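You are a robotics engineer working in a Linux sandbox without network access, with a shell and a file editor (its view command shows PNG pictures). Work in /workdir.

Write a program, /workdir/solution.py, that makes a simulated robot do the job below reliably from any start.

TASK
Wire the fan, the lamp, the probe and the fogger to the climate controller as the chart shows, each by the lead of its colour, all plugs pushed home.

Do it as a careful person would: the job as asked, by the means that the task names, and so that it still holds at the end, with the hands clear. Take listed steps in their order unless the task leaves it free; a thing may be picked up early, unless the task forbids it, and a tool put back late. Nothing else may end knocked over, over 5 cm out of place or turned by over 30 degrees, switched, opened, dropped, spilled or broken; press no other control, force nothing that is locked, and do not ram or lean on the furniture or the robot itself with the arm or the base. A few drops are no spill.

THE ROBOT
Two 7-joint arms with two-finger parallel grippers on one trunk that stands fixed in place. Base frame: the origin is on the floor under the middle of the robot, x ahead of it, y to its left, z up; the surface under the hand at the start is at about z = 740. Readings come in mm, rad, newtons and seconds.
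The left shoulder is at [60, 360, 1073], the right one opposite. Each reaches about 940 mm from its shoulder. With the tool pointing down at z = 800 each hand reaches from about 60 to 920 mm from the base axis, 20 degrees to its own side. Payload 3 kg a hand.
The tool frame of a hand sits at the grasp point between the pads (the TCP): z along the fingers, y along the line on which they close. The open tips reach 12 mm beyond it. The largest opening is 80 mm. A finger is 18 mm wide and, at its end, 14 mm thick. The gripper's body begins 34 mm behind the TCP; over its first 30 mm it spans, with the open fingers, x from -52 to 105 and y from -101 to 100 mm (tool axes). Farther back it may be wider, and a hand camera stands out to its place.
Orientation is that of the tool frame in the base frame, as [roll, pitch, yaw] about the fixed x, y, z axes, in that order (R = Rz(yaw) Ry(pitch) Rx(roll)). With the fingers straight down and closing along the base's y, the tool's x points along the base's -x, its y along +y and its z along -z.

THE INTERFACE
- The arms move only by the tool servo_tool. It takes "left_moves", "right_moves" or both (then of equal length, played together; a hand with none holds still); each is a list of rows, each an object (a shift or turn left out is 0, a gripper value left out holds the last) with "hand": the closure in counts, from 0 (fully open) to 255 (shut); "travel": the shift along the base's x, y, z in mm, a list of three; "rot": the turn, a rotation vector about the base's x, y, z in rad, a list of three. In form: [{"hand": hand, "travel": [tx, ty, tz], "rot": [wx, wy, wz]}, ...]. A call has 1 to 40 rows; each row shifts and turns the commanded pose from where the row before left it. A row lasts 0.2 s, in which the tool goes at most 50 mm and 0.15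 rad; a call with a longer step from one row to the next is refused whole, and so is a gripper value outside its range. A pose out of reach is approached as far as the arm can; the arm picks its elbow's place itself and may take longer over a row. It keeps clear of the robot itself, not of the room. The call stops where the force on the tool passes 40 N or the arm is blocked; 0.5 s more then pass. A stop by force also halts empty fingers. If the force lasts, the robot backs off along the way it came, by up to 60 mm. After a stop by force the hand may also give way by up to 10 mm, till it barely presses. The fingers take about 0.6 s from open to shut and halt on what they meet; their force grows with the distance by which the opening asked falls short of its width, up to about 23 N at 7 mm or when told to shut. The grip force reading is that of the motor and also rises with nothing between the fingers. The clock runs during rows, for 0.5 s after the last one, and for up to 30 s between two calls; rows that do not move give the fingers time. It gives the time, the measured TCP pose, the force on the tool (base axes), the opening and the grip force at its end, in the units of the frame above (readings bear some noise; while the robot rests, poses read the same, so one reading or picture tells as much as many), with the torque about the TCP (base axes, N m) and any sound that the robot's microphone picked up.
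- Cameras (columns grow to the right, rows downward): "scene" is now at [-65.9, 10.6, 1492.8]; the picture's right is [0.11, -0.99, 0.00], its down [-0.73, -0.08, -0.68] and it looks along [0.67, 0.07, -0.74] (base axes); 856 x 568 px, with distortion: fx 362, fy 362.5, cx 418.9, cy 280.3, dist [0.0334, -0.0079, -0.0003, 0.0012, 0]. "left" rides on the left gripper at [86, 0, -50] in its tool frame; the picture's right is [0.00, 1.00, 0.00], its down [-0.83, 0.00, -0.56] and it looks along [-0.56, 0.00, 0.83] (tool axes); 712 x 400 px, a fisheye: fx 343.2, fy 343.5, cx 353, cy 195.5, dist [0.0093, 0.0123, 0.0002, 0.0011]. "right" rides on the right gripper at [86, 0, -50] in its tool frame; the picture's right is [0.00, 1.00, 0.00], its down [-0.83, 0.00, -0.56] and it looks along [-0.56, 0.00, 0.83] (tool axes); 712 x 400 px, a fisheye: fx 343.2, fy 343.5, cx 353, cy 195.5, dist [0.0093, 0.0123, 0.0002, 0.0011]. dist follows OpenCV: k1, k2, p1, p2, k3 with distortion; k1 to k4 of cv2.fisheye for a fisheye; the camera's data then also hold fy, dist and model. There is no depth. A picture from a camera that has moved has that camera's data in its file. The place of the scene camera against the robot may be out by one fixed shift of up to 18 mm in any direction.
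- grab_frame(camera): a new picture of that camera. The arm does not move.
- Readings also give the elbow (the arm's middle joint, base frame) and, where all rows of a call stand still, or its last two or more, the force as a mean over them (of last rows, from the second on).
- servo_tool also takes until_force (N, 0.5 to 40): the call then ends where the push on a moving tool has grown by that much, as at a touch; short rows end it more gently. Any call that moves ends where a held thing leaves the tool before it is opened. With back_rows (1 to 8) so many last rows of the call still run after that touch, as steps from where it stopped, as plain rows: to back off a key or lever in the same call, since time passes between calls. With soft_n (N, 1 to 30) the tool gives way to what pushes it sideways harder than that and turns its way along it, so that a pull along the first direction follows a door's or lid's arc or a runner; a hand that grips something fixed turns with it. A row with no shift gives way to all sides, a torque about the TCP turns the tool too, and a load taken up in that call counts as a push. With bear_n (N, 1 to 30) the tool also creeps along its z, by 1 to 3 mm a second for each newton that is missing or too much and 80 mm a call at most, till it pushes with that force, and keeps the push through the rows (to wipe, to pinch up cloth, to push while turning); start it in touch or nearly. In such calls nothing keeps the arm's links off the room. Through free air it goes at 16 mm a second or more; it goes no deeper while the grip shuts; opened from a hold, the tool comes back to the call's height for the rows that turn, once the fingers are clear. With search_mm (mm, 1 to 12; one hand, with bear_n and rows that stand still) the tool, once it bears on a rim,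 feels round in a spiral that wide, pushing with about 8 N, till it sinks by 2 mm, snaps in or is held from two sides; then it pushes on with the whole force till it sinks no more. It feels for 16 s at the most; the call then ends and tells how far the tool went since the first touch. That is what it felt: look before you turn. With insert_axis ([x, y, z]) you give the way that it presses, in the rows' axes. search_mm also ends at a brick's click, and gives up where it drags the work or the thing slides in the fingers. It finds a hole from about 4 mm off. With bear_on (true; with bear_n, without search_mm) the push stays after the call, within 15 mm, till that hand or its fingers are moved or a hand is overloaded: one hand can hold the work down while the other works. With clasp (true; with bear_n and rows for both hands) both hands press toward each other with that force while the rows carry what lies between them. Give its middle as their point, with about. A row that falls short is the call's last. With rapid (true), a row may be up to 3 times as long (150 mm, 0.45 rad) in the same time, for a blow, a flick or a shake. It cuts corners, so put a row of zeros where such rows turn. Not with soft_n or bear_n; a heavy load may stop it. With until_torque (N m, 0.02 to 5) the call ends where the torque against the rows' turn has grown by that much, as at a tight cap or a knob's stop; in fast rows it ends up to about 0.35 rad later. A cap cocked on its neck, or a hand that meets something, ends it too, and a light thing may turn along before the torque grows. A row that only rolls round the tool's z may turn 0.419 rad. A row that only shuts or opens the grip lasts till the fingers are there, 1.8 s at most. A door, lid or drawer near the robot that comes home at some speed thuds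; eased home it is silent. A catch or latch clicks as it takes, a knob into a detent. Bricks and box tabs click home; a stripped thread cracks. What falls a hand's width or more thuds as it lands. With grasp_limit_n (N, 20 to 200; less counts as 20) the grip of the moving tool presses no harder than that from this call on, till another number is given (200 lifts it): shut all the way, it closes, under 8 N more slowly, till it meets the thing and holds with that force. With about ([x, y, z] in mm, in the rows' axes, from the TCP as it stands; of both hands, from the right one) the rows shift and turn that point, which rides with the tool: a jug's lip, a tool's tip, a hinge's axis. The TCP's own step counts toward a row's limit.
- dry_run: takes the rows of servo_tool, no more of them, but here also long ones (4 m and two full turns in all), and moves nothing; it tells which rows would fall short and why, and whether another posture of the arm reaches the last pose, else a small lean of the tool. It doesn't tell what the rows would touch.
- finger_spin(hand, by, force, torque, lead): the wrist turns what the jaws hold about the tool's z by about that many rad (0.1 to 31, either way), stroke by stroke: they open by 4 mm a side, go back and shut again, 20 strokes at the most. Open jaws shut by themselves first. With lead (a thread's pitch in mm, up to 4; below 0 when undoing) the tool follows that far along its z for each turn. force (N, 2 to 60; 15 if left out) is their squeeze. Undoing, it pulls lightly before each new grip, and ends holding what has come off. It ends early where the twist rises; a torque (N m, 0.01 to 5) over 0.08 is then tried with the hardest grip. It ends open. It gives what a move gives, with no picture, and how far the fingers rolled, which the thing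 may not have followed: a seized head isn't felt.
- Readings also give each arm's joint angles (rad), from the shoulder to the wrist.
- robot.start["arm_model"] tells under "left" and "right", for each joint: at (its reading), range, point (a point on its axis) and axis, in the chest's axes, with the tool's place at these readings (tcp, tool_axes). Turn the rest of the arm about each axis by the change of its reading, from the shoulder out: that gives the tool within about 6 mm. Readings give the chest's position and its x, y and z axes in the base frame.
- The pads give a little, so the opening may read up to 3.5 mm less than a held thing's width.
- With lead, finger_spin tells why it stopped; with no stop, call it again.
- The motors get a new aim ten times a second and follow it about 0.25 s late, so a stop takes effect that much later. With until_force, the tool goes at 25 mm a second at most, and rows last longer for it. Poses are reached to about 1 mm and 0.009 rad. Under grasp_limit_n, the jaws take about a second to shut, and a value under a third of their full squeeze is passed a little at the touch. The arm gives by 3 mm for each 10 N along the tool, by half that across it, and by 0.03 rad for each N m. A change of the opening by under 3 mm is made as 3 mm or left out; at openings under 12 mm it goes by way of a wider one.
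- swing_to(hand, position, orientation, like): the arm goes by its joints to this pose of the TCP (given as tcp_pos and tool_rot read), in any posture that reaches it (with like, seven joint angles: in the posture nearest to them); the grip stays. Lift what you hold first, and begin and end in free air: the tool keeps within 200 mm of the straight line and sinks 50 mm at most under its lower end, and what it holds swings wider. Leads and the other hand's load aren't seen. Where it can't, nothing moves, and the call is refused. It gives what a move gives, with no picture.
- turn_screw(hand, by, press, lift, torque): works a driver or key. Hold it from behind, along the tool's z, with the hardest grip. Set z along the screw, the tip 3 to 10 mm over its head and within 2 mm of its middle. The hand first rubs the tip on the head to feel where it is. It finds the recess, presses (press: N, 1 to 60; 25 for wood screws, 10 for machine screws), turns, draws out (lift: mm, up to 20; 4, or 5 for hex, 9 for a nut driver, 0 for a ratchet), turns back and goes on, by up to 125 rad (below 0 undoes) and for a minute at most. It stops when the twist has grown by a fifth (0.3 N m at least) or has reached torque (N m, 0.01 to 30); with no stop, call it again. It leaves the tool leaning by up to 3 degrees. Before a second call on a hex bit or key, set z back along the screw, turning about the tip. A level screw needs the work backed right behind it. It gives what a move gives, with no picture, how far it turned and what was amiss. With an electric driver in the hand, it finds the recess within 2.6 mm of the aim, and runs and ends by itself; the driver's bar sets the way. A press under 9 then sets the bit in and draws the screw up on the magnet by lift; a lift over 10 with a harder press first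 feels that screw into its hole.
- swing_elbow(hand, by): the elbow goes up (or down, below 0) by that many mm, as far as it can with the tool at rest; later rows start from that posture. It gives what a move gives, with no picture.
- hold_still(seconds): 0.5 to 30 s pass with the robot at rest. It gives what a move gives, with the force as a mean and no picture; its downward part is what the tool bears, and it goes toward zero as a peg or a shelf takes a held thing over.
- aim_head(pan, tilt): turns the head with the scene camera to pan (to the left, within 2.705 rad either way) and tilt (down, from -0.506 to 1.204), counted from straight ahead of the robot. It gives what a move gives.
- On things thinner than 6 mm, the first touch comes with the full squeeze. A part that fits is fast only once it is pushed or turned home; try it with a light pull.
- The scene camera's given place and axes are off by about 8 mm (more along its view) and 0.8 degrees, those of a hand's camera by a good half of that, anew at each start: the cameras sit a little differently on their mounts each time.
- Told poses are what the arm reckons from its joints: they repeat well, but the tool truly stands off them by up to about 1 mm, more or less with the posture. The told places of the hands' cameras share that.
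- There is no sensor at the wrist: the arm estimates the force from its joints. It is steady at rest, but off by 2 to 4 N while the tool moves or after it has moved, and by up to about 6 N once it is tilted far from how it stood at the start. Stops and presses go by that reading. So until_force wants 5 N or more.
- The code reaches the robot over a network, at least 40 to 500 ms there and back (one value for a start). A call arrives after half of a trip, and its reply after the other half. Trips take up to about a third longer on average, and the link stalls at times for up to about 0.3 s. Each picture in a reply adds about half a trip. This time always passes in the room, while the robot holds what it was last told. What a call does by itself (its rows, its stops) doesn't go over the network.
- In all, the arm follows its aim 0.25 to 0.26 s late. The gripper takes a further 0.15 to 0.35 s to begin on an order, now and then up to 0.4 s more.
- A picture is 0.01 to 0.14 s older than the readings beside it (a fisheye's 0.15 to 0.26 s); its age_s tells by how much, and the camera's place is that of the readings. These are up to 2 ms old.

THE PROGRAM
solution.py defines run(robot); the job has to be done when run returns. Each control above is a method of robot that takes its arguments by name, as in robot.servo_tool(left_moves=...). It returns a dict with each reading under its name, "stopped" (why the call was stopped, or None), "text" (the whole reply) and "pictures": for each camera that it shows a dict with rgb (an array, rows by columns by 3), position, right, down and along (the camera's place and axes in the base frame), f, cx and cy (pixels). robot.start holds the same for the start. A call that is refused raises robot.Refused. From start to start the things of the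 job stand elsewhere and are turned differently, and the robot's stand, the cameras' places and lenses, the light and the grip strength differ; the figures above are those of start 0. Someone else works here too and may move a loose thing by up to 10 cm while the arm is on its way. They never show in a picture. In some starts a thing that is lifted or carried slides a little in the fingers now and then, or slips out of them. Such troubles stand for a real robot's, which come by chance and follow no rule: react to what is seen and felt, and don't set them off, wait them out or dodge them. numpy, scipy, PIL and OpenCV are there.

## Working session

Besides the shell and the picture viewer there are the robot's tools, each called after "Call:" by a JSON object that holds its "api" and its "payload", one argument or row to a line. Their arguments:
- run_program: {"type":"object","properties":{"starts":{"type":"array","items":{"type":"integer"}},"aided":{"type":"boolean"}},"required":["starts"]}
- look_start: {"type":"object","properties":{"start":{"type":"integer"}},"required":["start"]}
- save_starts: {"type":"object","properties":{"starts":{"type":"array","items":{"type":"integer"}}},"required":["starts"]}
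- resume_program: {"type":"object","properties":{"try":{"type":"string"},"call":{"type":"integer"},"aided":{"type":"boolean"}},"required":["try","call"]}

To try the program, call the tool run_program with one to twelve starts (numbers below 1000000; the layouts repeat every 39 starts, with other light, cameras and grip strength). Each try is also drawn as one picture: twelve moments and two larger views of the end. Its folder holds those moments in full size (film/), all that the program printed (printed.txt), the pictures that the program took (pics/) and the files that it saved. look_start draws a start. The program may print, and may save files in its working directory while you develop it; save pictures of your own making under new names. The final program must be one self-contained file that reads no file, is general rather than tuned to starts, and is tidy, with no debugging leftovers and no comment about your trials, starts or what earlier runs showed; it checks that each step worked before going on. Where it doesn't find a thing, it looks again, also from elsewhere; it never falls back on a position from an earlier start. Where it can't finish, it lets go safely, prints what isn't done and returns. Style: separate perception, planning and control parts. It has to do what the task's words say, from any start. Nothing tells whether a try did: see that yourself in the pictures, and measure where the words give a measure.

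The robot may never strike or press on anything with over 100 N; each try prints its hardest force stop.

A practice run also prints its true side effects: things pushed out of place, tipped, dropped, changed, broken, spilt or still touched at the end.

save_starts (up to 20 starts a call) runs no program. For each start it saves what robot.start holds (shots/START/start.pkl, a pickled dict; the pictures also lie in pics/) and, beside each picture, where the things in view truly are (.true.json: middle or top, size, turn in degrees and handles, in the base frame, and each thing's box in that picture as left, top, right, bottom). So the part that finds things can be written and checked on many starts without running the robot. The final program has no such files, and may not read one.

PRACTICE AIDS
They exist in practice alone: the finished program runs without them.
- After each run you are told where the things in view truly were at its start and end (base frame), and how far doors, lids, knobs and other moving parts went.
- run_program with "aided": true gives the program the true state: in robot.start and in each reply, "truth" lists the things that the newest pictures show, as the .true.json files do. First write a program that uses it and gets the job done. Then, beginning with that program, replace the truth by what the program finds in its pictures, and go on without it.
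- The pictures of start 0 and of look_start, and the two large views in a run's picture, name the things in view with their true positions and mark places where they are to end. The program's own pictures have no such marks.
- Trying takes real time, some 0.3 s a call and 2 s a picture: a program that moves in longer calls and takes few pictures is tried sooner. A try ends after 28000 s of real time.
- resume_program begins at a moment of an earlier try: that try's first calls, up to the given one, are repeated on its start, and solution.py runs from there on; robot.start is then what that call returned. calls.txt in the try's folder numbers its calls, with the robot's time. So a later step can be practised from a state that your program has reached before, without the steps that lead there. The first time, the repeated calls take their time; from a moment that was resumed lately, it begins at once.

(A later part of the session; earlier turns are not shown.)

```bash
cd /workdir && cat src/d_kin.py src/e_plan.py
```

```text
# --------------------------------------------------------------------------
# Planning: reach
# --------------------------------------------------------------------------

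class Kinematics:
    """One arm's joints, from the model that the robot gives, in the base frame."""

    def __init__(self, model, chest):
        self.rest = np.array(model["at"])
        self.range = np.array(model["range"])
        self.points = chest.apply(model["point"])
        axes = np.array(model["axis"]) @ chest.rot.T
        self.axes = axes / np.linalg.norm(axes, axis=1, keepdims=True)
        self.tool = chest @ Pose(model["tcp"], Rotation.from_matrix(np.array(model["tool_axes"]).T).as_matrix())
        self.known = {}

    def forward(self, joints):
        """The tool's pose and its Jacobian."""
        turns = Rotation.from_rotvec(self.axes * (joints - self.rest)[:, None]).as_matrix()
        chain, points, axes = Pose(np.zeros(3), np.eye(3)), [], []
        for point, axis, rot in zip(self.points, self.axes, turns):
            points.append(chain.apply(point))
            axes.append(chain.rot @ axis)
            chain = chain @ Pose(point - rot @ point, rot)
        tool = chain @ self.tool
        return tool, np.hstack([np.cross(axes, tool.pos - np.array(points)), axes]).T

    def posture(self, target):
        """The joint angles for a pose with upper arm and forearm least twisted, or None."""
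        twist = np.diag([0.0, 0, 1, 0, 1, 0, 0])
        joints = self.rest - twist @ self.rest
        weights = np.array([1, 1, 1, 300, 300, 300])
        for _ in range(60):
            tool, jacobian = self.forward(joints)
            error = np.r_[target.pos - tool.pos, rotation_vector(target.rot @ tool.rot.T)] * weights
            jacobian = jacobian * weights[:, None]
            step = np.linalg.solve(jacobian.T @ jacobian + 50 * twist + 50 * np.eye(7),
                                   jacobian.T @ error - 50 * twist @ joints)
            if np.abs(step).max() < 0.002:
                return joints if np.linalg.norm(error) < 3.0 else None
            joints = joints + step * min(1.0, 0.4 / np.abs(step).max())
        return None

    def margin(self, target):
        """How far the joints stay from their ends at a pose; below zero it is out of reach."""
        joints = self.posture(target)
        if joints is None:
            return -1.0
        bend, twist = joints[3] - 0.8, 1.5 - np.abs(joints[[2, 4]]).max()
        return min((joints - self.range[:, 0]).min(), (self.range[:, 1] - joints).min(), bend, twist)

    def reaches(self, target):
        key = (*np.round(target.pos), *np.round(target.rot.ravel(), 2))
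            self.known[key] = self.margin(target) > 0.03



# --------------------------------------------------------------------------
# Planning: grasps and the order of the work
# --------------------------------------------------------------------------

# A plug is held with the hand tipped forward, so that the hand stays clear of the devices.
PLUG_TILT = np.radians(28)
PLUG_GRIP = tool_pose([-7.5, 0, 8.5], 0, PLUG_TILT)
GRASP_OPENING = 24.0
PINCH_HEIGHT = 12.8
PLUG_CARRY_HEIGHT = 75.0
LEAD_CARRY_HEIGHT = 250.0
TRAVEL_HEIGHT = 250.0
DEVICE_HEIGHT = 205.0
HAND_CORNERS = np.array([(x, side * y, z) for side in (-1, 1) for x, y, z in (
    (-9, 26, 12), (9, 26, 12), (-52, 25, -46), (105, 30, -40), (-25, 101, -34), (25, 101, -34),
    (-32, 101, -95), (32, 101, -95), (-55, 55, -160), (55, 55, -160))])

# A lead that is lowered by its middle comes to lie like this, about the point between its plugs.
LAID_SIDE = np.array([(-24, 48), (-70, 59), (-120, 67), (-160, 52), (-181, 0)])
LAID_PLUG = (43.0, np.radians(-11))
LAID_DEPTH = -LAID_SIDE[-1, 0]
PLACES = [np.array([x, y]) for x in (-95.0, -130.0, -170.0, -210.0) for y in np.arange(-460.0, 461, 20)]


@dataclass
class Wiring:
    """Take a plug and push it into a socket; a plug that is in already is pushed home."""
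    hand: str
    colour: str
    plug: Plug
    socket: Socket


@dataclass
class Carrying:
    """Pinch a stretch of cord, lift and carry it along one list of poses, and lay it down along another."""
    hand: str
    colour: str
    stretch: np.ndarray
    pinch: Pose
    path: list
    descent: list


@dataclass
class Way:
    """A way to wire a loose lead: as it lies, or from a better place, once the blockers have left its zone."""
    lead: Lead
    zone: np.ndarray
    blockers: list
    wiring: Wiring = None
    place: np.ndarray = None

    @property
    def effort(self):
        return len(self.blockers) + (0.0 if self.wiring else 0.9)


def plug_look_pose(pose):
    """From where the hand's camera looks at a plug."""
    return tool_pose(pose.apply([-40, 0, 70]), pose.heading)


def plug_poses(pose):
    """The hand's poses as it looks at a plug, stands over it and holds it."""
    grasp = pose @ PLUG_GRIP
    return plug_look_pose(pose), grasp.shifted((PLUG_CARRY_HEIGHT - grasp.pos[2]) * UP), grasp


def clear_of_devices(*poses):
    corners = np.concatenate([pose.apply(HAND_CORNERS) for pose in poses])
    return ((corners[:, 0] < -4) | (corners[:, 2] > DEVICE_HEIGHT)).all()


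def fingers_fit(centre, heading, along, lead, others, margin=0.0):
    """Whether the open fingers find bare table on both sides of a thing."""
    outer = GRASP_OPENING / 2 + FINGER_THICKNESS
    across = np.linspace(-outer, outer, 13)
    whole = patch_points(centre, heading, along, across)
    fingers = patch_points(centre, heading, along, across[np.abs(across) >= GRASP_OPENING / 2])
    return (distances(fingers, lead.points).min() > CORD_RADIUS + 2
            and all(distances(whole, other.points).min() > CORD_RADIUS + 3 + margin for other in others))


def laid_lead(colour, place):
    """The lead as it will lie when it is put down at a place."""
    corners = np.concatenate([LAID_SIDE, LAID_SIDE[-2::-1] * [1, -1]])
    cord = np.concatenate([np.linspace(a, b, 12) for a, b in zip(corners, corners[1:])]) + place
    plugs = [Plug(lying(place[0], place[1] + side * LAID_PLUG[0], side * LAID_PLUG[1])) for side in (1, -1)]
    return Lead(colour, plugs, cord, whole=True)


def swing_path(centre, outward, radius, angles, heading):
    """Poses on an upright arc, as a cord's end describes it about its other end."""
    return [tool_pose([*(centre + outward * radius * np.cos(angle)), PINCH_HEIGHT + radius * np.sin(angle)], heading)
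            for angle in np.radians(angles)]


class Planner:
    """Chooses the next step from how the leads lie."""

    def __init__(self, reaches, targets):
        self.reaches = reaches
        self.targets = {colour: sorted(pair, key=lambda s: -s.pos[1]) for colour, pair in targets.items()}
        self.serving = {socket: [hand for hand in HANDS if reaches(hand, *plug_poses(socket.seat()))]
                        for pair in targets.values() for socket in pair}
        self.setbacks, self.makeshifts = Counter(), Counter()
        self.pile = []

    def next_step(self, leads):
        """The step to take, or None if there is none."""
        for lead in leads:
            if lead.colour in self.pile:
                lead.under &= set(self.pile[self.pile.index(lead.colour):])
        return next(filter(None, self._steps(leads)), None)

    def _steps(self, leads):
        """Possible steps, best first; None stands for one that cannot be done."""
        for lead in leads:
            if lead.seated and lead.loose:
                yield self._finishing(lead, leads)
        loose = [lead for lead in leads if lead.loose and not lead.seated]
        ways = [way for lead in loose for way in self._ways(lead, leads)]
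        for way in sorted(ways, key=lambda way: way.effort):
            for blocker in way.blockers:
                if self._on_top(blocker, leads):
                    yield self._parking(blocker, leads, way.zone)
            if not way.blockers:
                yield way.wiring or self._carrying(way.lead, leads, way.place)
        for lead in sorted(loose, key=lambda lead: len(lead.under) + self.makeshifts[lead.colour]):
            self.makeshifts[lead.colour] += 1
            yield self._parking(lead, leads) or self._shifting(lead, leads)

    def note_setback(self, step):
        self.setbacks[step.colour, type(step)] += 1

    def note_success(self, step):
        self.setbacks[step.colour, Wiring] = 0
        self.pile = [colour for colour in self.pile if colour != step.colour] + [step.colour]

    def pushing(self, colour, plug):
        return Wiring(self._hands(plug.socket)[0], colour, plug, plug.socket)

    def _hands(self, socket):
        return sorted(self.serving[socket], key=lambda hand: -SIDE[hand] * socket.pos[1])

    @staticmethod
    def _others(lead, leads):
        return [other for other in leads if other.colour != lead.colour]

    @staticmethod
    def _on_top(lead, leads):
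        return not any(other.colour in lead.under and not other.seated for other in leads)

    def _wiring(self, lead, leads, plug, socket, margin=0.0):
        """Wiring this plug to this socket, if a hand can do it."""
        poses = plug_poses(plug.pose)
        if (abs(plug.pose.heading) < np.radians(100) and clear_of_devices(*poses)
                and fingers_fit(poses[-1].pos[:2], plug.pose.heading, np.arange(-10, 16, 5), lead,
                                self._others(lead, leads), margin)):
            for hand in self._hands(socket):
                if self.reaches(hand, *poses):
                    return Wiring(hand, lead.colour, plug, socket)
        return None

    def _first_wiring(self, lead, leads, margin=0.0):
        """The first of a loose lead's two wirings, if both can be done as it lies."""
        if not lead.whole or max(abs(plug.pose.heading) for plug in lead.plugs) > np.radians(45):
            return None
        plugs, sockets = sorted(lead.plugs, key=lambda plug: -plug.xy[1]), self.targets[lead.colour]
        moves = []
        for side, plug, other, socket in zip((1, -1), plugs, plugs[::-1], sockets):
            reach = socket.pos[:2] - other.xy
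            if side * reach[1] > 35 + margin / 2 and np.linalg.norm(reach) < 0.86 * CORD_LENGTH - margin:
                moves.append((abs(socket.pos[1] - plug.xy[1]), plug))
        if not moves or plugs[0].xy[1] - plugs[1].xy[1] < 40:
            return None
        steps = {plug: self._wiring(lead, leads, plug, socket, margin) for plug, socket in zip(plugs, sockets)}
        return steps[min(moves, key=lambda move: move[0])[1]] if all(steps.values()) else None

    def _finishing(self, lead, leads):
        socket = next(s for s in self.targets[lead.colour] if s is not lead.seated[0].socket)
        step = self.setbacks[lead.colour, Wiring] < 3 and self._wiring(lead, leads, lead.loose[0], socket)
        return step or self._shifting(lead, leads)

    def _middle(self, colour):
        return np.array([PLACES[0][0], np.mean([socket.pos[1] for socket in self.targets[colour]])])

    def _places(self, lead):
        """Places to carry a lead to, nearest to its sockets first, with how far off they are."""
        now = np.mean([plug.xy for plug in lead.plugs], axis=0)
        places = [(np.abs((place - self._middle(lead.colour)) * [2, 1]).sum(), place) for place in PLACES
                  if len(lead.plugs) < 2 or not lead.whole or np.linalg.norm(place - now) > 25]
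        return sorted(places, key=lambda item: item[0])

    def _zone(self, lead):
        """Corners of the area that a lead and the fingers sweep as it is wired."""
        left, right = (socket.pos[1] for socket in self.targets[lead.colour])
        depth = BOOT_END + np.sqrt(max(CORD_LENGTH ** 2 - (left - right) ** 2, 0.0)) / 2
        final = [(0, left), (0, right), (-0.7 * depth, left), (-0.7 * depth, right), (-depth, (left + right) / 2)]
        fingers = [patch_points(plug.xy, plug.pose.heading, [-12, 8], [-20, 20]) for plug in lead.plugs]
        return np.concatenate([lead.points, final, *fingers])

    def _blockers(self, lead, leads, zone):
        """The loose leads that must be moved before a lead is wired within a zone."""
        loose = [other for other in leads if other.loose and not other.seated]
        found = [other for other in self._others(lead, loose)
                 if other.colour in lead.under or within_hull(other.points, zone, 15).any()]
        for blocker in found:
            found += [other for other in loose if other.colour in blocker.under and other not in found]
        return found

    def _ways(self, lead, leads):
        wired = [other for other in leads if other.seated]
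        if self.setbacks[lead.colour, Wiring] < 2:
            wiring, zone = self._first_wiring(lead, wired), self._zone(lead)
            if wiring:
                yield Way(lead, zone, self._blockers(lead, leads, zone), wiring=wiring)
        ready = ((place, laid) for _, place in self._places(lead)[:70] for laid in [laid_lead(lead.colour, place)]
                 if self._can_let_go(laid, wired) and self._first_wiring(laid, wired, margin=12.0))
        for place, laid in itertools.islice(ready, 0, 7, 3):
            yield Way(lead, self._zone(laid), self._blockers(lead, leads, self._zone(laid)), place=place)

    @staticmethod
    def _can_let_go(laid, others):
        """Whether the fingers and the plugs come down on bare table."""
        spots = [laid.cord[len(laid.cord) // 2]] + [plug.xy for plug in laid.plugs]
        return all((distances(spots, other.points) > [40, 20, 20]).all() for other in others)

    def _parking(self, lead, leads, zone=None):
        """Carrying a lead to a free place outside a zone, best out of everything's way."""
        others = self._others(lead, leads)
        zones = [self._zone(laid_lead(other.colour, self._middle(other.colour))) for other in others if not other.wired]
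        free = []
        for cost, place in self._places(lead):
            laid = laid_lead(lead.colour, place)
            touched = [other for other in others if within_hull(other.points, laid.points, 25).any()]
            if (all(other.wired for other in touched) and self._can_let_go(laid, others)
                    and (zone is None or not within_hull(laid.points, zone, 25).any())):
                crossed = sum(within_hull(laid.points, other, 25).any() for other in zones)
                ready = self._first_wiring(laid, others, margin=12.0) is not None
                free.append((cost + 400 * crossed + (0 if ready else 150 + 300 * len(touched)), place))
        places = [place for _, place in sorted(free, key=lambda item: item[0])]
        return next(filter(None, (self._carrying(lead, leads, place) for place in places[:60:2])), None)

    def _pinches(self, lead, leads, indices):
        """Where the cord can be pinched, as (index, stretch of cord, heading of the cord)."""
        usable = [index for index in indices if 8 <= index < len(lead.cord) - 8]
        skip = 3 * (self.setbacks[lead.colour, Carrying] % 4)
        for index in usable[skip:] + usable[:skip]:
            stretch = lead.cord[index - 7:index + 8]
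            heading = bearing(stretch[0] - stretch[-1])
            if fingers_fit(lead.cord[index], heading, [-9, -4, 0, 4, 9], lead, self._others(lead, leads)):
                yield index, stretch, heading

    def _carrying(self, lead, leads, place):
        """Lifting a whole lead by its middle and laying it down at a place, if a hand can do it."""
        middle = len(lead.cord) // 2 if lead.whole else int(CORD_LENGTH / 4)
        indices = sorted(range(middle - 36, middle + 37, 2), key=lambda index: abs(index - middle))
        ends = np.mean([plug.xy for plug in lead.plugs], axis=0)
        for index, stretch, heading in itertools.islice(self._pinches(lead, leads, indices), 3):
            point, extra = lead.cord[index], 2 * abs(index - middle)
            radius, height = np.linalg.norm(point - ends) + 1e-6, LEAD_CARRY_HEIGHT + extra
            for hand in sorted(HANDS, key=lambda hand: -SIDE[hand] * (point[1] + place[1])):
                across = -SIDE[hand] * np.pi / 2
                start = across + wrap(2 * (heading - across)) / 2
                lift = swing_path(ends, (point - ends) / radius, radius, [15, 30, 45, 60, 75], start)
                for pose in lift:
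                    pose.pos[0] = min(pose.pos[0], max(point[0], -110.0))
                lift.append(tool_pose([*lift[-1].pos[:2], height], start))
                lower = [tool_pose([*(place + [20, 0]), height], across),
                         tool_pose([*(place + [10, 0]), height - 35], across),
                         *swing_path(place, direction(np.pi), LAID_DEPTH + extra, [75, 60, 45, 30, 15, 0.5], across)]
                pinch = tool_pose([*point, PINCH_HEIGHT], start)
                if clear_of_devices(pinch, *lift) and self.reaches(
                        hand, lower[-1], pinch, lower[0], lower[4], lift[1], lift[-1], pinch.shifted(70 * UP)):
                    return Carrying(hand, lead.colour, stretch, pinch, lift + lower[:1], lower[1:])
        return None

    def _shifting(self, lead, leads):
        """Moving a plug that cannot be grasped, by the cord behind it, to lie more handily."""
        plug, others = lead.loose[0], self._others(lead, leads)
        free = [s for s in self.targets[lead.colour] if all(s is not p.socket for p in lead.plugs)]
        socket = min(free, key=lambda s: abs(s.pos[1] - plug.xy[1]))
        swing = np.clip(-plug.pose.heading, -np.pi / 2, np.pi / 2)
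        places = [place for place in PLACES if np.linalg.norm(place - plug.xy) > 15 and all(
            np.linalg.norm(place - other.xy) < 0.72 * CORD_LENGTH and abs(place[1] - other.xy[1]) > 60
            for other in lead.seated)]
        places.sort(key=lambda place: np.linalg.norm(place - [-120, socket.pos[1]]))
        plugs = (Plug(lying(*place, plug.pose.heading + swing)) for place in places)
        plugs = (p for p in plugs if all(distances(p.points, other.points).min() > 35 for other in others))
        for target in itertools.islice(plugs, 0, 12, 2):
            motion = target.pose @ plug.pose.inverse()
            for index, stretch, heading in itertools.islice(self._pinches(lead, leads, range(12, 120, 2)), 0, None, 3):
                for hand, start in itertools.product(self._hands(socket) + list(HANDS), (heading, heading + np.pi)):
                    pinch = tool_pose([*lead.cord[index], PINCH_HEIGHT], start)
                    end = (motion @ pinch).shifted(UP)
                    back = max(plug.xy[0] + 70, 0.0)
                    path = [pinch.shifted([-back, 0, 20]), pinch.shifted([-back, 0, 60]), end.shifted([10, 0, 60]), end]
                    if (clear_of_devices(pinch, *path)
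                            and all(distances([end.pos[:2]], other.points)[0] > 35 for other in others)
                            and all(np.linalg.norm(pose.pos[:2] - other.boot) < 0.92 * CORD_LENGTH - 2 * index
                                    for other in lead.seated for pose in path[2:])
                            and self.reaches(hand, end, pinch, *path[1:3])):
                        return Carrying(hand, lead.colour, stretch, pinch, path[:-1], path[-1:])
        return None
```

```bash
cd /workdir && cat src/f_arm.py src/g_job.py
```

```text
# --------------------------------------------------------------------------
# Control: arms and cameras
# --------------------------------------------------------------------------

# How far a hand may go to the other side while the other is parked, and to its own.
FARTHEST_ACROSS = 280.0
FARTHEST_OUT = 540.0


class Arms:
    """The robot's two arms and hand cameras, in the bench frame."""

    def __init__(self, robot, rig):
        self.robot, self.rig, self.reading = robot, rig, robot.start
        self.sounds = []
        chest = Pose(robot.start["chest position"], np.array(robot.start["chest axes"]).T)
        self.kinematics = {hand: Kinematics(robot.start["arm_model"][hand], chest) for hand in HANDS}

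    def _told(self, hand):
        return Pose(self.reading[f"{hand}_tcp_pos"], turn("xyz", self.reading[f"{hand}_tool_rot"]))

    def pose(self, hand):
        return self.rig.bench.inverse() @ self._told(hand)

    def opening(self, hand):
        return self.reading[f"{hand}_grip_width"]

    def reaches(self, hand, *poses):
        poses = [self.rig.bench @ pose for pose in poses]
        return (all(-FARTHEST_ACROSS < SIDE[hand] * pose.pos[1] < FARTHEST_OUT for pose in poses)
                and all(self.kinematics[hand].reaches(pose) for pose in poses))

    def heard(self, sound):
        return any(sound in line for line in self.sounds)

    def look(self, hand):
        picture = self.robot.grab_frame(camera=hand)["pictures"][hand]
        return self.rig.place(View(hand, picture, self._told(hand), self.opening(hand)))

    def _rows(self, hand, path, speed):
        rows, here = [], self.pose(hand)
        for there in path:
            travel = self.rig.bench.rot @ (there.pos - here.pos)
            rot = self.rig.bench.rot @ rotation_vector(there.rot @ here.rot.T)
            count = int(max(np.linalg.norm(travel) / (0.2 * speed), np.linalg.norm(rot) / 0.12)) + 1
            rows += [{"travel": list(travel / count), "rot": list(rot / count)} for _ in range(count)]
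            here = there
        return rows

    def _play(self, rows, **options):
        """Play rows for one or both hands; tells whether they ran to their end."""
        length = max(len(part) for part in rows.values())
        rows = {hand: part + [{}] * (length - len(part)) for hand, part in rows.items()}
        for first in range(0, length, 40):
            calls = {f"{hand}_moves": part[first:first + 40] for hand, part in rows.items()}
            try:
                self.reading = self.robot.servo_tool(**calls, **options)
            except self.robot.Refused as refusal:
                raise Trouble(f"a move was refused: {refusal}") from refusal
            self.sounds += [line for line in self.reading["text"].splitlines() if line.startswith("heard")]
            if self.reading["stopped"]:
                return False
        return True

    def move_both(self, paths, speed=200.0, opening=None, **options):
        """Move hands through lists of poses, and make sure that they arrive."""
        rows = {hand: self._rows(hand, path, speed) + [{}] for hand, path in paths.items()}
        if opening is not None:
            for part in rows.values():
                part[0] = {**part[0], "hand": closure(opening)}
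        if not self._play(rows, **options):
            raise Trouble(self.reading["stopped"])
        for hand, path in paths.items():
            distance, angle = self.pose(hand).gap(path[-1])
            if distance > 6.0 or angle > 0.06:
                raise Trouble(f"the {hand} hand fell short by {distance:.0f} mm and {angle:.2f} rad")

    def move(self, hand, *path, **options):
        self.move_both({hand: path}, **options)

    def feel(self, hand, *path, force=8.0, speed=20.0):
        """Move slowly until the force on the tool grows; tells whether it did."""
        return not self._play({hand: self._rows(hand, path, speed)}, until_force=force)

    def nudge(self, hand, shift):
        """Shift the arm's aim, which after a push lies ahead of the tool."""
        self._play({hand: [{"travel": list(self.rig.bench.rot @ shift)}]})

    def wait(self, seconds):
        self.reading = self.robot.hold_still(seconds=seconds)

    def grip(self, hand, opening):
        self._play({hand: [{"hand": closure(opening)}]})
        return self.opening(hand)

    def press(self, hand, force, search=None):
        """Push toward the devices with a force, feeling round for a hole if search is given."""
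        options = {} if search is None else {"search_mm": search}
        self._play({hand: [{}] * 4}, bear_n=force, insert_axis=list(self.rig.bench.rot[:, 0]), **options)

    def untwist(self, hand, pose):
        """Go to a pose in free air by the joints, into the plain posture."""
        target = self.rig.bench @ pose
        joints = self.kinematics[hand].posture(target)
        options = {} if joints is None else {"like": list(joints)}
        try:
            self.reading = self.robot.swing_to(hand=hand, position=list(target.pos), **options,
                                               orientation=list(Rotation.from_matrix(target.rot).as_euler("xyz")))
        except self.robot.Refused as refusal:
            raise Trouble(f"a swing was refused: {refusal}") from refusal

    def twisted(self, hand):
        return np.abs(np.array(self.reading[f"{hand}_joint angles"])[[2, 4]]).max() > 1.2


def closure(opening):
    return int(round(255 * (1 - opening / FULL_OPENING)))



# --------------------------------------------------------------------------
# Control: the job
# --------------------------------------------------------------------------

# Stations of the left hand as (x, y, z, heading, tilt in degrees); the right hand's mirror them.
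FIRST_STATIONS = [(500, 200, 910, 0, 15), (450, 150, 950, -15, 15), (560, 250, 950, 15, 10), (420, 230, 900, 0, 10)]
RING_STATIONS = [(-150, 170, 130, 0, 15), (-110, 240, 100, 0, 28), (-90, 150, 150, -35, 0), (-120, 190, 130, 35, 15)]
SPARE_RING_STATIONS = [(-120, 280, 120, 0, 15), (-130, 150, 110, -20, 20), (-170, 220, 170, 10, 10)]
CHART_STATIONS = [(-150, 30, 300, 0, 45), (-120, 0, 260, 0, 45), (-150, 100, 320, -15, 40), (-100, -40, 300, 10, 50)]
TABLE_STATIONS = [(-150, 200, 300, 0, -15), (-170, 260, 280, -20, -20), (-130, 170, 260, 15, -20)]
PARKED = (450, 500, 1040, 0, -15)
TABLE_AREA = ((-480, -600), (90, 590))

PLUG_WIDTH = (12.0, 15.2)
CORD_WIDTH = (0.8, 7.0)
PUSH = 28.0
HOME_TOLERANCE = 1.5
MOST_STEPS = 45


def station(hand, x, y, z, heading, tilt):
    return tool_pose([x, SIDE[hand] * y, z], SIDE[hand] * np.radians(heading), np.radians(tilt))


class Job:
    def __init__(self, robot):
        self.rig = Rig()
        self.arms = Arms(robot, self.rig)
        self.targets, self.planner = {}, None
        self.home = set()

    # Looking

    def _look_from(self, values):
        self.arms.move_both({hand: [station(hand, *values)] for hand in HANDS}, opening=FULL_OPENING)
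        return [self.arms.look(hand) for hand in HANDS]

    def _find_bench(self):
        for values in FIRST_STATIONS:
            views = self._look_from(values)
            for view in views:
                frame = controller_frame(rings_over_table(view, TABLE_Z))
                if frame:
                    self.rig.bench = frame
                    return views
        raise Trouble("the controller was not found")

    def _find_sockets(self):
        views = self._find_bench()
        for view in views:
            self.rig.add(view)
        for count, values in enumerate(RING_STATIONS + SPARE_RING_STATIONS, 1):
            views += self._look_from(values)
            for view in views[-2:]:
                self.rig.add(view)
            sockets = self.rig.sockets()
            if count >= len(RING_STATIONS) and read_labels(sockets, views):
                return sockets
        raise Trouble("the sockets and their labels could not be made out")

    def _find_chart(self):
        self.park()
        for values in CHART_STATIONS:
            self.arms.move("left", station("left", *values))
            chart = read_chart(self.arms.look("left"))
            if chart:
                return chart
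        raise Trouble("the chart could not be read")

    def survey(self):
        sockets = self._find_sockets()
        chart = self._find_chart()
        self.targets = {colour: [s for s in sockets if s.port == port] for port, colour in chart.items()}
        self.planner = Planner(self.arms.reaches, self.targets)

    def find_leads(self):
        """Look over the table, from further stations while a lead is not made out. Ends with the hands parked."""
        views = []
        for values in TABLE_STATIONS:
            views += self._look_from(values)
            if values is TABLE_STATIONS[0]:
                self.park()
                views += [self.arms.look(hand) for hand in HANDS]
            table = TableMap(views, *TABLE_AREA, sockets=sum(self.targets.values(), []))
            leads = [find_lead(table, views, colour, sockets) for colour, sockets in self.targets.items()]
            if all(lead.whole or (lead.seated and len(lead.plugs) == 2) for lead in leads):
                break
        self.park()
        return leads

    def _is_home(self, hand, colour, socket):
        """Look closely at a socket, and note whether its plug is home."""
        plug = seated_plug([self.arms.look(hand)], colour, socket)
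        self.home.discard(socket)
        if plug and plug.pose.pos[0] > socket.seat().pos[0] - HOME_TOLERANCE:
            self.home.add(socket)
        return plug

    # Handling

    def _go_over(self, hand, pose, opening):
        """Go to a pose near the table from above."""
        here = self.arms.pose(hand)
        above = [p.shifted(max(TRAVEL_HEIGHT - p.pos[2], 0.0) * UP) for p in (here, pose)]
        self.arms.move(hand, *above, pose, opening=opening)

    def _come_down(self, hand, pose):
        """Lower the open fingers to a pose just over the table."""
        self.arms.move(hand, pose.shifted(18 * UP), speed=100)
        self.arms.feel(hand, pose, speed=12)
        if self.arms.pose(hand).pos[2] > pose.pos[2] + 2.5:
            raise Trouble("something is under the fingers")

    def _check_hold(self, hand, width, thing):
        if not width[0] < self.arms.opening(hand) < width[1]:
            raise Trouble(f"the {thing} is not held well: the fingers are {self.arms.opening(hand):.1f} mm apart")

    def carry(self, step):
        hand = step.hand
        self._go_over(hand, step.pinch.shifted(70 * UP), GRASP_OPENING)
        shift = cord_shift(self.arms.look(hand), step.colour, step.stretch)
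        if shift is None:
            raise Trouble(f"the {step.colour} cord is no longer where it was")
        self._come_down(hand, step.pinch.shifted([*shift, 0]))
        self.arms.grip(hand, 0)
        self._check_hold(hand, CORD_WIDTH, "cord")
        self.arms.move(hand, *step.path, speed=100)
        self.arms.wait(2.0)
        self._check_hold(hand, CORD_WIDTH, "cord")
        self.arms.move(hand, *step.descent, speed=80)
        self.arms.grip(hand, GRASP_OPENING)

    def _pick(self, step):
        """Take a plug off the table; returns its pose in the tool frame."""
        hand, pose = step.hand, step.plug.pose
        self._go_over(hand, plug_look_pose(pose), GRASP_OPENING)
        pose = lying_plug_near(self.arms.look(hand), step.colour, pose)
        if pose is None:
            raise Trouble(f"the {step.colour} plug is no longer where it was")
        _, above, grasp = plug_poses(pose)
        self.arms.move(hand, above, speed=120)
        self._come_down(hand, grasp)
        self.arms.grip(hand, 0)
        self._check_hold(hand, PLUG_WIDTH, "plug")
        self.arms.move(hand, above, speed=100)

    def _held(self, step):
        """The pose of the held plug in the tool frame, if it sits well enough to be pushed in."""
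        self._check_hold(step.hand, PLUG_WIDTH, "plug")
        meant = PLUG_GRIP.inverse()
        held = held_plug(self.arms.look(step.hand), step.colour, meant)
        if held is None:
            raise Trouble("the plug is not seen between the fingers as it should be")
        slide = PLUG_GRIP @ held
        if abs(slide.pos[2]) > 3.5 or meant.gap(held)[1] > np.radians(8):
            raise Trouble("the plug has slid in the fingers")
        return meant @ Pose(slide.pos * [0, 1, 1], np.eye(3))

    def _push_in(self, step, search):
        """Push the held plug into its socket, or draw it back if it does not snap in."""
        hand, home = step.hand, step.socket.seat() @ self._held(step).inverse()
        start = home.shifted([-PIN_LENGTH - 8, 0, 0])
        self.arms.move(hand, start, speed=50)
        self.arms.sounds.clear()
        self.arms.feel(hand, home.shifted([-3, 0, 0]), speed=10)
        self.arms.press(hand, PUSH, search)
        if self.arms.heard("snap") and self.arms.pose(hand).pos[0] > home.pos[0] - 6:
            return True
        self.arms.nudge(hand, [-10, 0, 0])
        self.arms.move(hand, start.shifted([-4, 0, 0]), speed=25)
        return False

    def wire(self, step):
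        hand, seat = step.hand, step.socket.seat()
        self._pick(step)
        before = (seat @ PLUG_GRIP).shifted([-PIN_LENGTH - 12, 0, 0])
        self.arms.move(hand, before.shifted([-15, 0, PLUG_CARRY_HEIGHT - before.pos[2]]), before, speed=100)
        if not any(self._push_in(step, search) for search in (None, 4.0, None)):
            raise Trouble("the plug did not snap in")
        self.arms.grip(hand, GRASP_OPENING)
        self.arms.nudge(hand, [-12, 0, 12])
        self.arms.move(hand, self.arms.pose(hand).shifted([-8, 0, 25]), plug_look_pose(seat), speed=100)
        self._is_home(hand, step.colour, step.socket)

    def let_go(self, hand):
        """Put down what the hand may hold, clear of the devices, and open it."""
        pose = self.arms.pose(hand)
        if CORD_WIDTH[0] < self.arms.opening(hand) < GRASP_OPENING - 3:
            back = pose.shifted([min(-90 - pose.pos[0], 0.0), 0, 0])
            self.arms.feel(hand, back, force=15)
            pose = self.arms.pose(hand)
            self.arms.feel(hand, pose.shifted((PINCH_HEIGHT + 4 - pose.pos[2]) * UP))
        if self.arms.opening(hand) < GRASP_OPENING - 3:
            self.arms.grip(hand, GRASP_OPENING)

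    def rise(self, hand):
        pose = self.arms.pose(hand)
        if pose.pos[2] < TRAVEL_HEIGHT:
            self.arms.move(hand, pose.shifted([0, 0, 50]), tool_pose([min(pose.pos[0], -90), pose.pos[1], TRAVEL_HEIGHT],
                                                                    bearing(-pose.rot[:, 0])))

    def park(self):
        paths = {hand: [self.rig.bench.inverse() @ station(hand, *PARKED)] for hand in HANDS}
        if any(self.arms.pose(hand).gap(path[0])[0] > 10 for hand, path in paths.items()):
            self.arms.move_both(paths)

    def take_step(self, step):
        try:
            (self.wire if isinstance(step, Wiring) else self.carry)(step)
            self.planner.note_success(step)
        except Trouble as trouble:
            print(f"{step.colour} lead: {trouble}")
            self.planner.note_setback(step)
            self.let_go(step.hand)
        self.rise(step.hand)
        self.arms.move(step.hand, station(step.hand, *TABLE_STATIONS[0]))

    def wire_all(self):
        for _ in range(MOST_STEPS):
            leads = self.find_leads()
            step = self.planner.next_step(leads)
            if step is None:
                return
            self.take_step(step)


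def run(robot):
    job = Job(robot)
    job.survey()
    job.wire_all()
```

```bash
cd /workdir && cat dev/dbg.py dev/hooks.py dev/lg.sh dev/maps.py dev/t5.py dev/t7.py; ls runs | tail -20; nproc; free -g
```

```text
import pickle, time
np.set_printoptions(precision=1,suppress=True,linewidth=200)
def flat(v): return {k:((x.pos,x.rot) if isinstance(x,Pose) else x) for k,x in v.__dict__.items() if k!='balanced'}
PAL=np.array([[220,40,40],[230,190,20],[30,150,60],[40,80,220],[200,200,200]])
def draw(table,leads,sc=1):
    im=PAL[table.labels].astype(np.uint8); im[~table.seen]=120
    im=cv2.resize(im,None,fx=sc,fy=sc,interpolation=cv2.INTER_NEAREST)
    px=lambda p:((np.asarray(p)[...,:2]-table.low+.5)[...,::-1]*sc).round().astype(np.int32)
    cv2.polylines(im,[px([[0,-320],[0,320]])],False,(90,90,90),1)
    for l in leads:
        if len(l.cord): cv2.polylines(im,[px(l.cord)],False,(0,0,0) if l.whole else (255,0,255),1)
        for p in l.plugs: cv2.polylines(im,[px(p.pose.apply([[-14,-7,0],[14,-7,0],[24,0,0],[14,7,0],[-14,7,0]]))],True,(255,255,255) if p.socket else (0,0,0),1)
    return np.ascontiguousarray(im[::-1,::-1])

class Logged:
    def __init__(s,r): s.r=r; s.start=r.start; s.Refused=r.Refused; s.n=0; s.f=open('log.txt','w'); s.truth={}
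    def __getattr__(s,name):
        def call(**k):
            s.n+=1
            o=getattr(s.r,name)(**k)
            if name=='grab_frame':
                s.truth=o.get('truth',[]); print(s.n,'grab',k['camera'],file=s.f); return o
            opt={a:(len(b) if 'moves' in a else b) for a,b in k.items() if a!='insert_axis'}
            hs=[h for h in HANDS if h+'_moves' in k or k.get('hand')==h]
            extra=[l for l in o['text'].splitlines() if not l.startswith(('left_','right_','clock','chest','head '))]
            print(s.n,round(o['clock'],1),name,opt,*[(o[h+'_tcp_pos'],o[h+'_ft_force'],o[h+'_grip_width']) for h in hs],*[f'E{h[0]}{np.round(o[h+"_elbow"]).astype(int)}J{np.round(np.degrees(o[h+"_joint angles"])).astype(int)}'.replace('  ',' ') for h in hs],'STOP '+str(o['stopped']) if o['stopped'] else '',' | '.join(extra),file=s.f,flush=True)
            return o
        return call

def _install(robot):
    G=globals(); cnt=Counter(); st={}
    def say(*a): print(*a); print('##',*a,file=robot.f,flush=True)
    def note(*a): print('##',*a,file=robot.f,flush=True)
    def keep(name,view,**k):
        cnt[name]+=1; pickle.dump({'view':flat(view),'bench':(st['job'].rig.bench.pos,st['job'].rig.bench.rot),'truth':robot.truth,**k},open(f'{name}{cnt[name]:02d}.pkl','wb'))
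    def truth_err(colour,pose):
        ts=[t for t in robot.truth or [] if t['name']==colour+' plug']
        if not ts or pose is None: return ''
        q=st['job'].rig.bench@pose; t=min(ts,key=lambda t:np.linalg.norm(t['centre']-q.pos))
        return np.r_[(q.apply([2 if colour=='green' else 0,0,0])-t['centre'])@q.rot,np.degrees(wrap(q.heading-np.radians(t['yaw']+90)))]
    ji=Job.__init__
    def init(s,r): ji(s,r); st['job']=s
    Job.__init__=init
    fl=G['find_lead']
    def find_lead(table,views,*a): st['table'],st['views']=table,views; return fl(table,views,*a)
    G['find_lead']=find_lead
    ns=Planner.next_step
    def next_step(s,leads):
        t=time.process_time(); step=ns(s,leads); t=time.process_time()-t
        cnt['map']+=1; im=draw(st['table'],leads); tb=st['table']
        px=lambda p:tuple(int(v) for v in (np.array(tb.labels.shape)-1-(np.asarray(p)[:2]-tb.low))[::-1])
        if isinstance(step,Wiring): cv2.arrowedLine(im,px(step.plug.xy),px(step.socket.pos),(0,200,200),2); d=f'wire {step.hand} {step.colour} {step.plug.xy} {np.degrees(step.plug.pose.heading):.0f} -> {step.socket.pos[1]:.0f}'
        elif step: cv2.arrowedLine(im,px(step.pinch.pos),px(step.descent[-1].pos),(200,0,200),2); d=f'{"carry" if len(step.descent)>2 else "SHIFT"} {step.hand} {step.colour} {step.pinch.pos[:2]} -> {step.descent[-1].pos[:2]}'
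        else: d='none'
        cv2.imwrite(f'map{cnt["map"]:02d}.png',im[:,:,::-1])
        pickle.dump({'views':[flat(v) for v in st['views']],'bench':(st['job'].rig.bench.pos,st['job'].rig.bench.rot),'targets':{c:[x.pos for x in p] for c,p in s.targets.items()},'setbacks':{(c,k.__name__):n for (c,k),n in s.setbacks.items()}},open(f'map{cnt["map"]:02d}.pkl','wb'))
        note(f'[{cnt["map"]}] call {robot.n} views {len(st["views"])} plan {t:.1f}s',d,'|',' '.join(f'{l.colour[0]}{len(l.seated)}{len(l.loose)}{"w" if l.whole else ""}{"".join("<"+u[0] for u in l.under)}' for l in leads))
        st.setdefault('seq',[]).append(d.split()[0][0]+(step.colour[0].upper() if step else ''))
        return step
    Planner.next_step=next_step
    lp=G['lying_plug_near']
    def lying_plug_near(view,colour,pose):
        r=lp(view,colour,pose); keep('near',view,colour=colour,pose=(pose.pos,pose.rot))
        note('near',colour,None if r is None else (r.pos-pose.pos,round(np.degrees(wrap(r.heading-pose.heading)),1),round(fit_lying_plug(view,colour,r)[1],2)),'err',truth_err(colour,r)); return r
    G['lying_plug_near']=lying_plug_near
    hp=G['held_plug']
    def held_plug(view,colour,exp):
        r=hp(view,colour,exp); keep('held',view,colour=colour)
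        if r is None: note('held None')
        else: d=exp.inverse()@r; note('held',d.pos,np.degrees(rotation_vector(d.rot)),'err',truth_err(colour,view.gripper@r))
        note('  nominal err',truth_err(colour,view.gripper@exp))
        return r
    G['held_plug']=held_plug
    sp=G['seated_plug']
    def seated_plug(views,colour,socket):
        r=sp(views,colour,socket)
        if len(views)==1:
            keep('seat',views[0],colour=colour,socket=socket.pos); note('seat',colour,round(socket.pos[1]),None if r is None else r.pose.pos-socket.seat().pos,'true',truth_err(colour,socket.seat()))
        return r
    G['seated_plug']=seated_plug
    return st
_run=run
def run(robot):
    robot=Logged(robot); st=_install(robot)
    _p=print
    def both(*a,**k):
        _p(*a,**k)
        if 'file' not in k: _p('## !!',*a,file=robot.f,flush=True)
    globals()['print']=both
    try: _run(robot)
    finally: _p(' '.join(st.get('seq',[])),'home',len(st['job'].home))
#!/bin/sh
# lg.sh run-folder [from to] : condensed log
sed -E 's/(left|right) joints allow a turn about the tool.s z of: \[[^]]*\]( \| )?//g; s/servo_tool //; s/; the commanded pose[^|]*//; s/the force on the tool changed by as much as was asked/touch/; s/_moves//g; s/stops so far[^|]*//' runs/$1/log.txt | awk -v a=${2:-0} -v b=${3:-99999} '{ if ($1 ~ /^[0-9]+$/) n=$1; if (n>=a && n<=b) print }' | cut -c1-${W:-260}
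import cv2,numpy as np,sys
# maps.py run:idx,idx ...
ims=[]
for a in sys.argv[1:]:
    r,ks=a.split(':')
    for k in ks.split(','):
        im=cv2.imread(f'/workdir/runs/{r}/map{int(k):02d}.png')[10:500,60:1130]; im=cv2.resize(im,None,fx=.6,fy=.6,interpolation=cv2.INTER_AREA); cv2.putText(im,f'{r} {k}',(5,285),0,.5,(0,0,0),1); ims.append(cv2.copyMakeBorder(im,1,1,1,1,0))
while len(ims)%3: ims.append(ims[0]*0)
cv2.imwrite('/workdir/view/a.png',np.vstack([np.hstack(ims[k:k+3]) for k in range(0,len(ims),3)]))
exec(open('/workdir/dev/off.py').read())
for s in (0,4,14,20):
    d=pickle.load(open(f'/workdir/runs/011_start{s}/survey.pkl','rb')); views=[unflat(v) for v in d['ov']]
    so=sorted(d['sockets'],key=lambda p:-p[1]); d['targets']={'blue':[so[1],so[2]],'yellow':[so[0],so[3]],'green':[so[4],so[7]],'red':[so[5],so[6]]}
    pl,tg,arms=offline_planner(d,s); table=TableMap(views,*TABLE_AREA)
    leads=[find_lead(table,views,c,tg[c]) for c in tg]
    print({round(k.pos[1]):v for k,v in pl.serving.items()})
    for k in range(12):
        t=time.time(); st=pl.next_step(leads); t=time.time()-t
        if st is None: break
        i=[l.colour for l in leads].index(st.colour)
        if isinstance(st,Wiring):
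            a,b=[x.pos for x in pl.targets[st.colour]]; dep=38+np.sqrt(400**2-(a[1]-b[1])**2)/2*.88; u=np.linspace(0,np.pi,150)
            leads[i]=Lead(st.colour,[Plug(x.seat(),x) for x in tg[st.colour]],np.c_[-dep*np.sin(u)**.7,(a[1]+b[1])/2+(a[1]-b[1])/2*np.cos(u)]); print('  wire',st.colour,st.hand,round(st.socket.pos[1]),round(t,1))
        else:
            pc=st.descent[-1].pos[:2]+[LAID_DEPTH,0]; l=laid_lead(st.colour,pc); c=l.cord; sarc=np.r_[0,np.cumsum(np.linalg.norm(np.diff(c,axis=0),axis=1))]; q=np.arange(0,sarc[-1],2); l.cord=np.c_[np.interp(q,sarc,c[:,0]),np.interp(q,sarc,c[:,1])]
            leads[i]=l; print('  carry',st.colour,st.hand,pc,round(t,1))
        pl.note_success(st)
        for l in leads: l.under.discard(st.colour)
exec(open('/workdir/dev/off.py').read())
r,k=sys.argv[1],int(sys.argv[2])
d=pickle.load(open(f'runs/{r}/map{k:02d}.pkl','rb')); views=[unflat(v) for v in d['views']]
pl,tg,arms=offline_planner(d,int(r.split('start')[1])%39 if int(r.split('start')[1])%39<26 else 0); table=TableMap(views,*TABLE_AREA,sockets=sum(tg.values(),[]))
leads=[find_lead(table,views,c,tg[c]) for c in tg]
save(draw(table,leads),'a')
for l in leads:
    print(l.colour,l.whole,l.under,[(p.xy,round(np.degrees(p.pose.heading)),bool(p.socket)) for p in l.plugs])
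    for p in l.loose:
        po=plug_poses(p.pose)
        print('   dev',clear_of_devices(*po),'fit',fingers_fit(po[-1].pos[:2],p.pose.heading,np.arange(-10,16,5),l,pl._others(l,leads)),{h:[round(arms.kinematics[h].margin(arms.rig.bench@q),2) for q in po] for h in HANDS})
print({round(k.pos[1]):v for k,v in pl.serving.items()})
st=pl.next_step(leads); print(type(st).__name__,st and (st.hand,st.colour))
010_start20
010_start4
011_start0
011_start14
011_start20
011_start4
012_start0
012_start14
013_start0
014_start0
014_start14
014_start20
014_start4
015_start0
015_start13
015_start14
015_start20
015_start22
015_start4
016_start4
2
               total        used        free      shared  buff/cache   available
Mem:               3           0           3           0           0           3
Swap:              0           0           0
```

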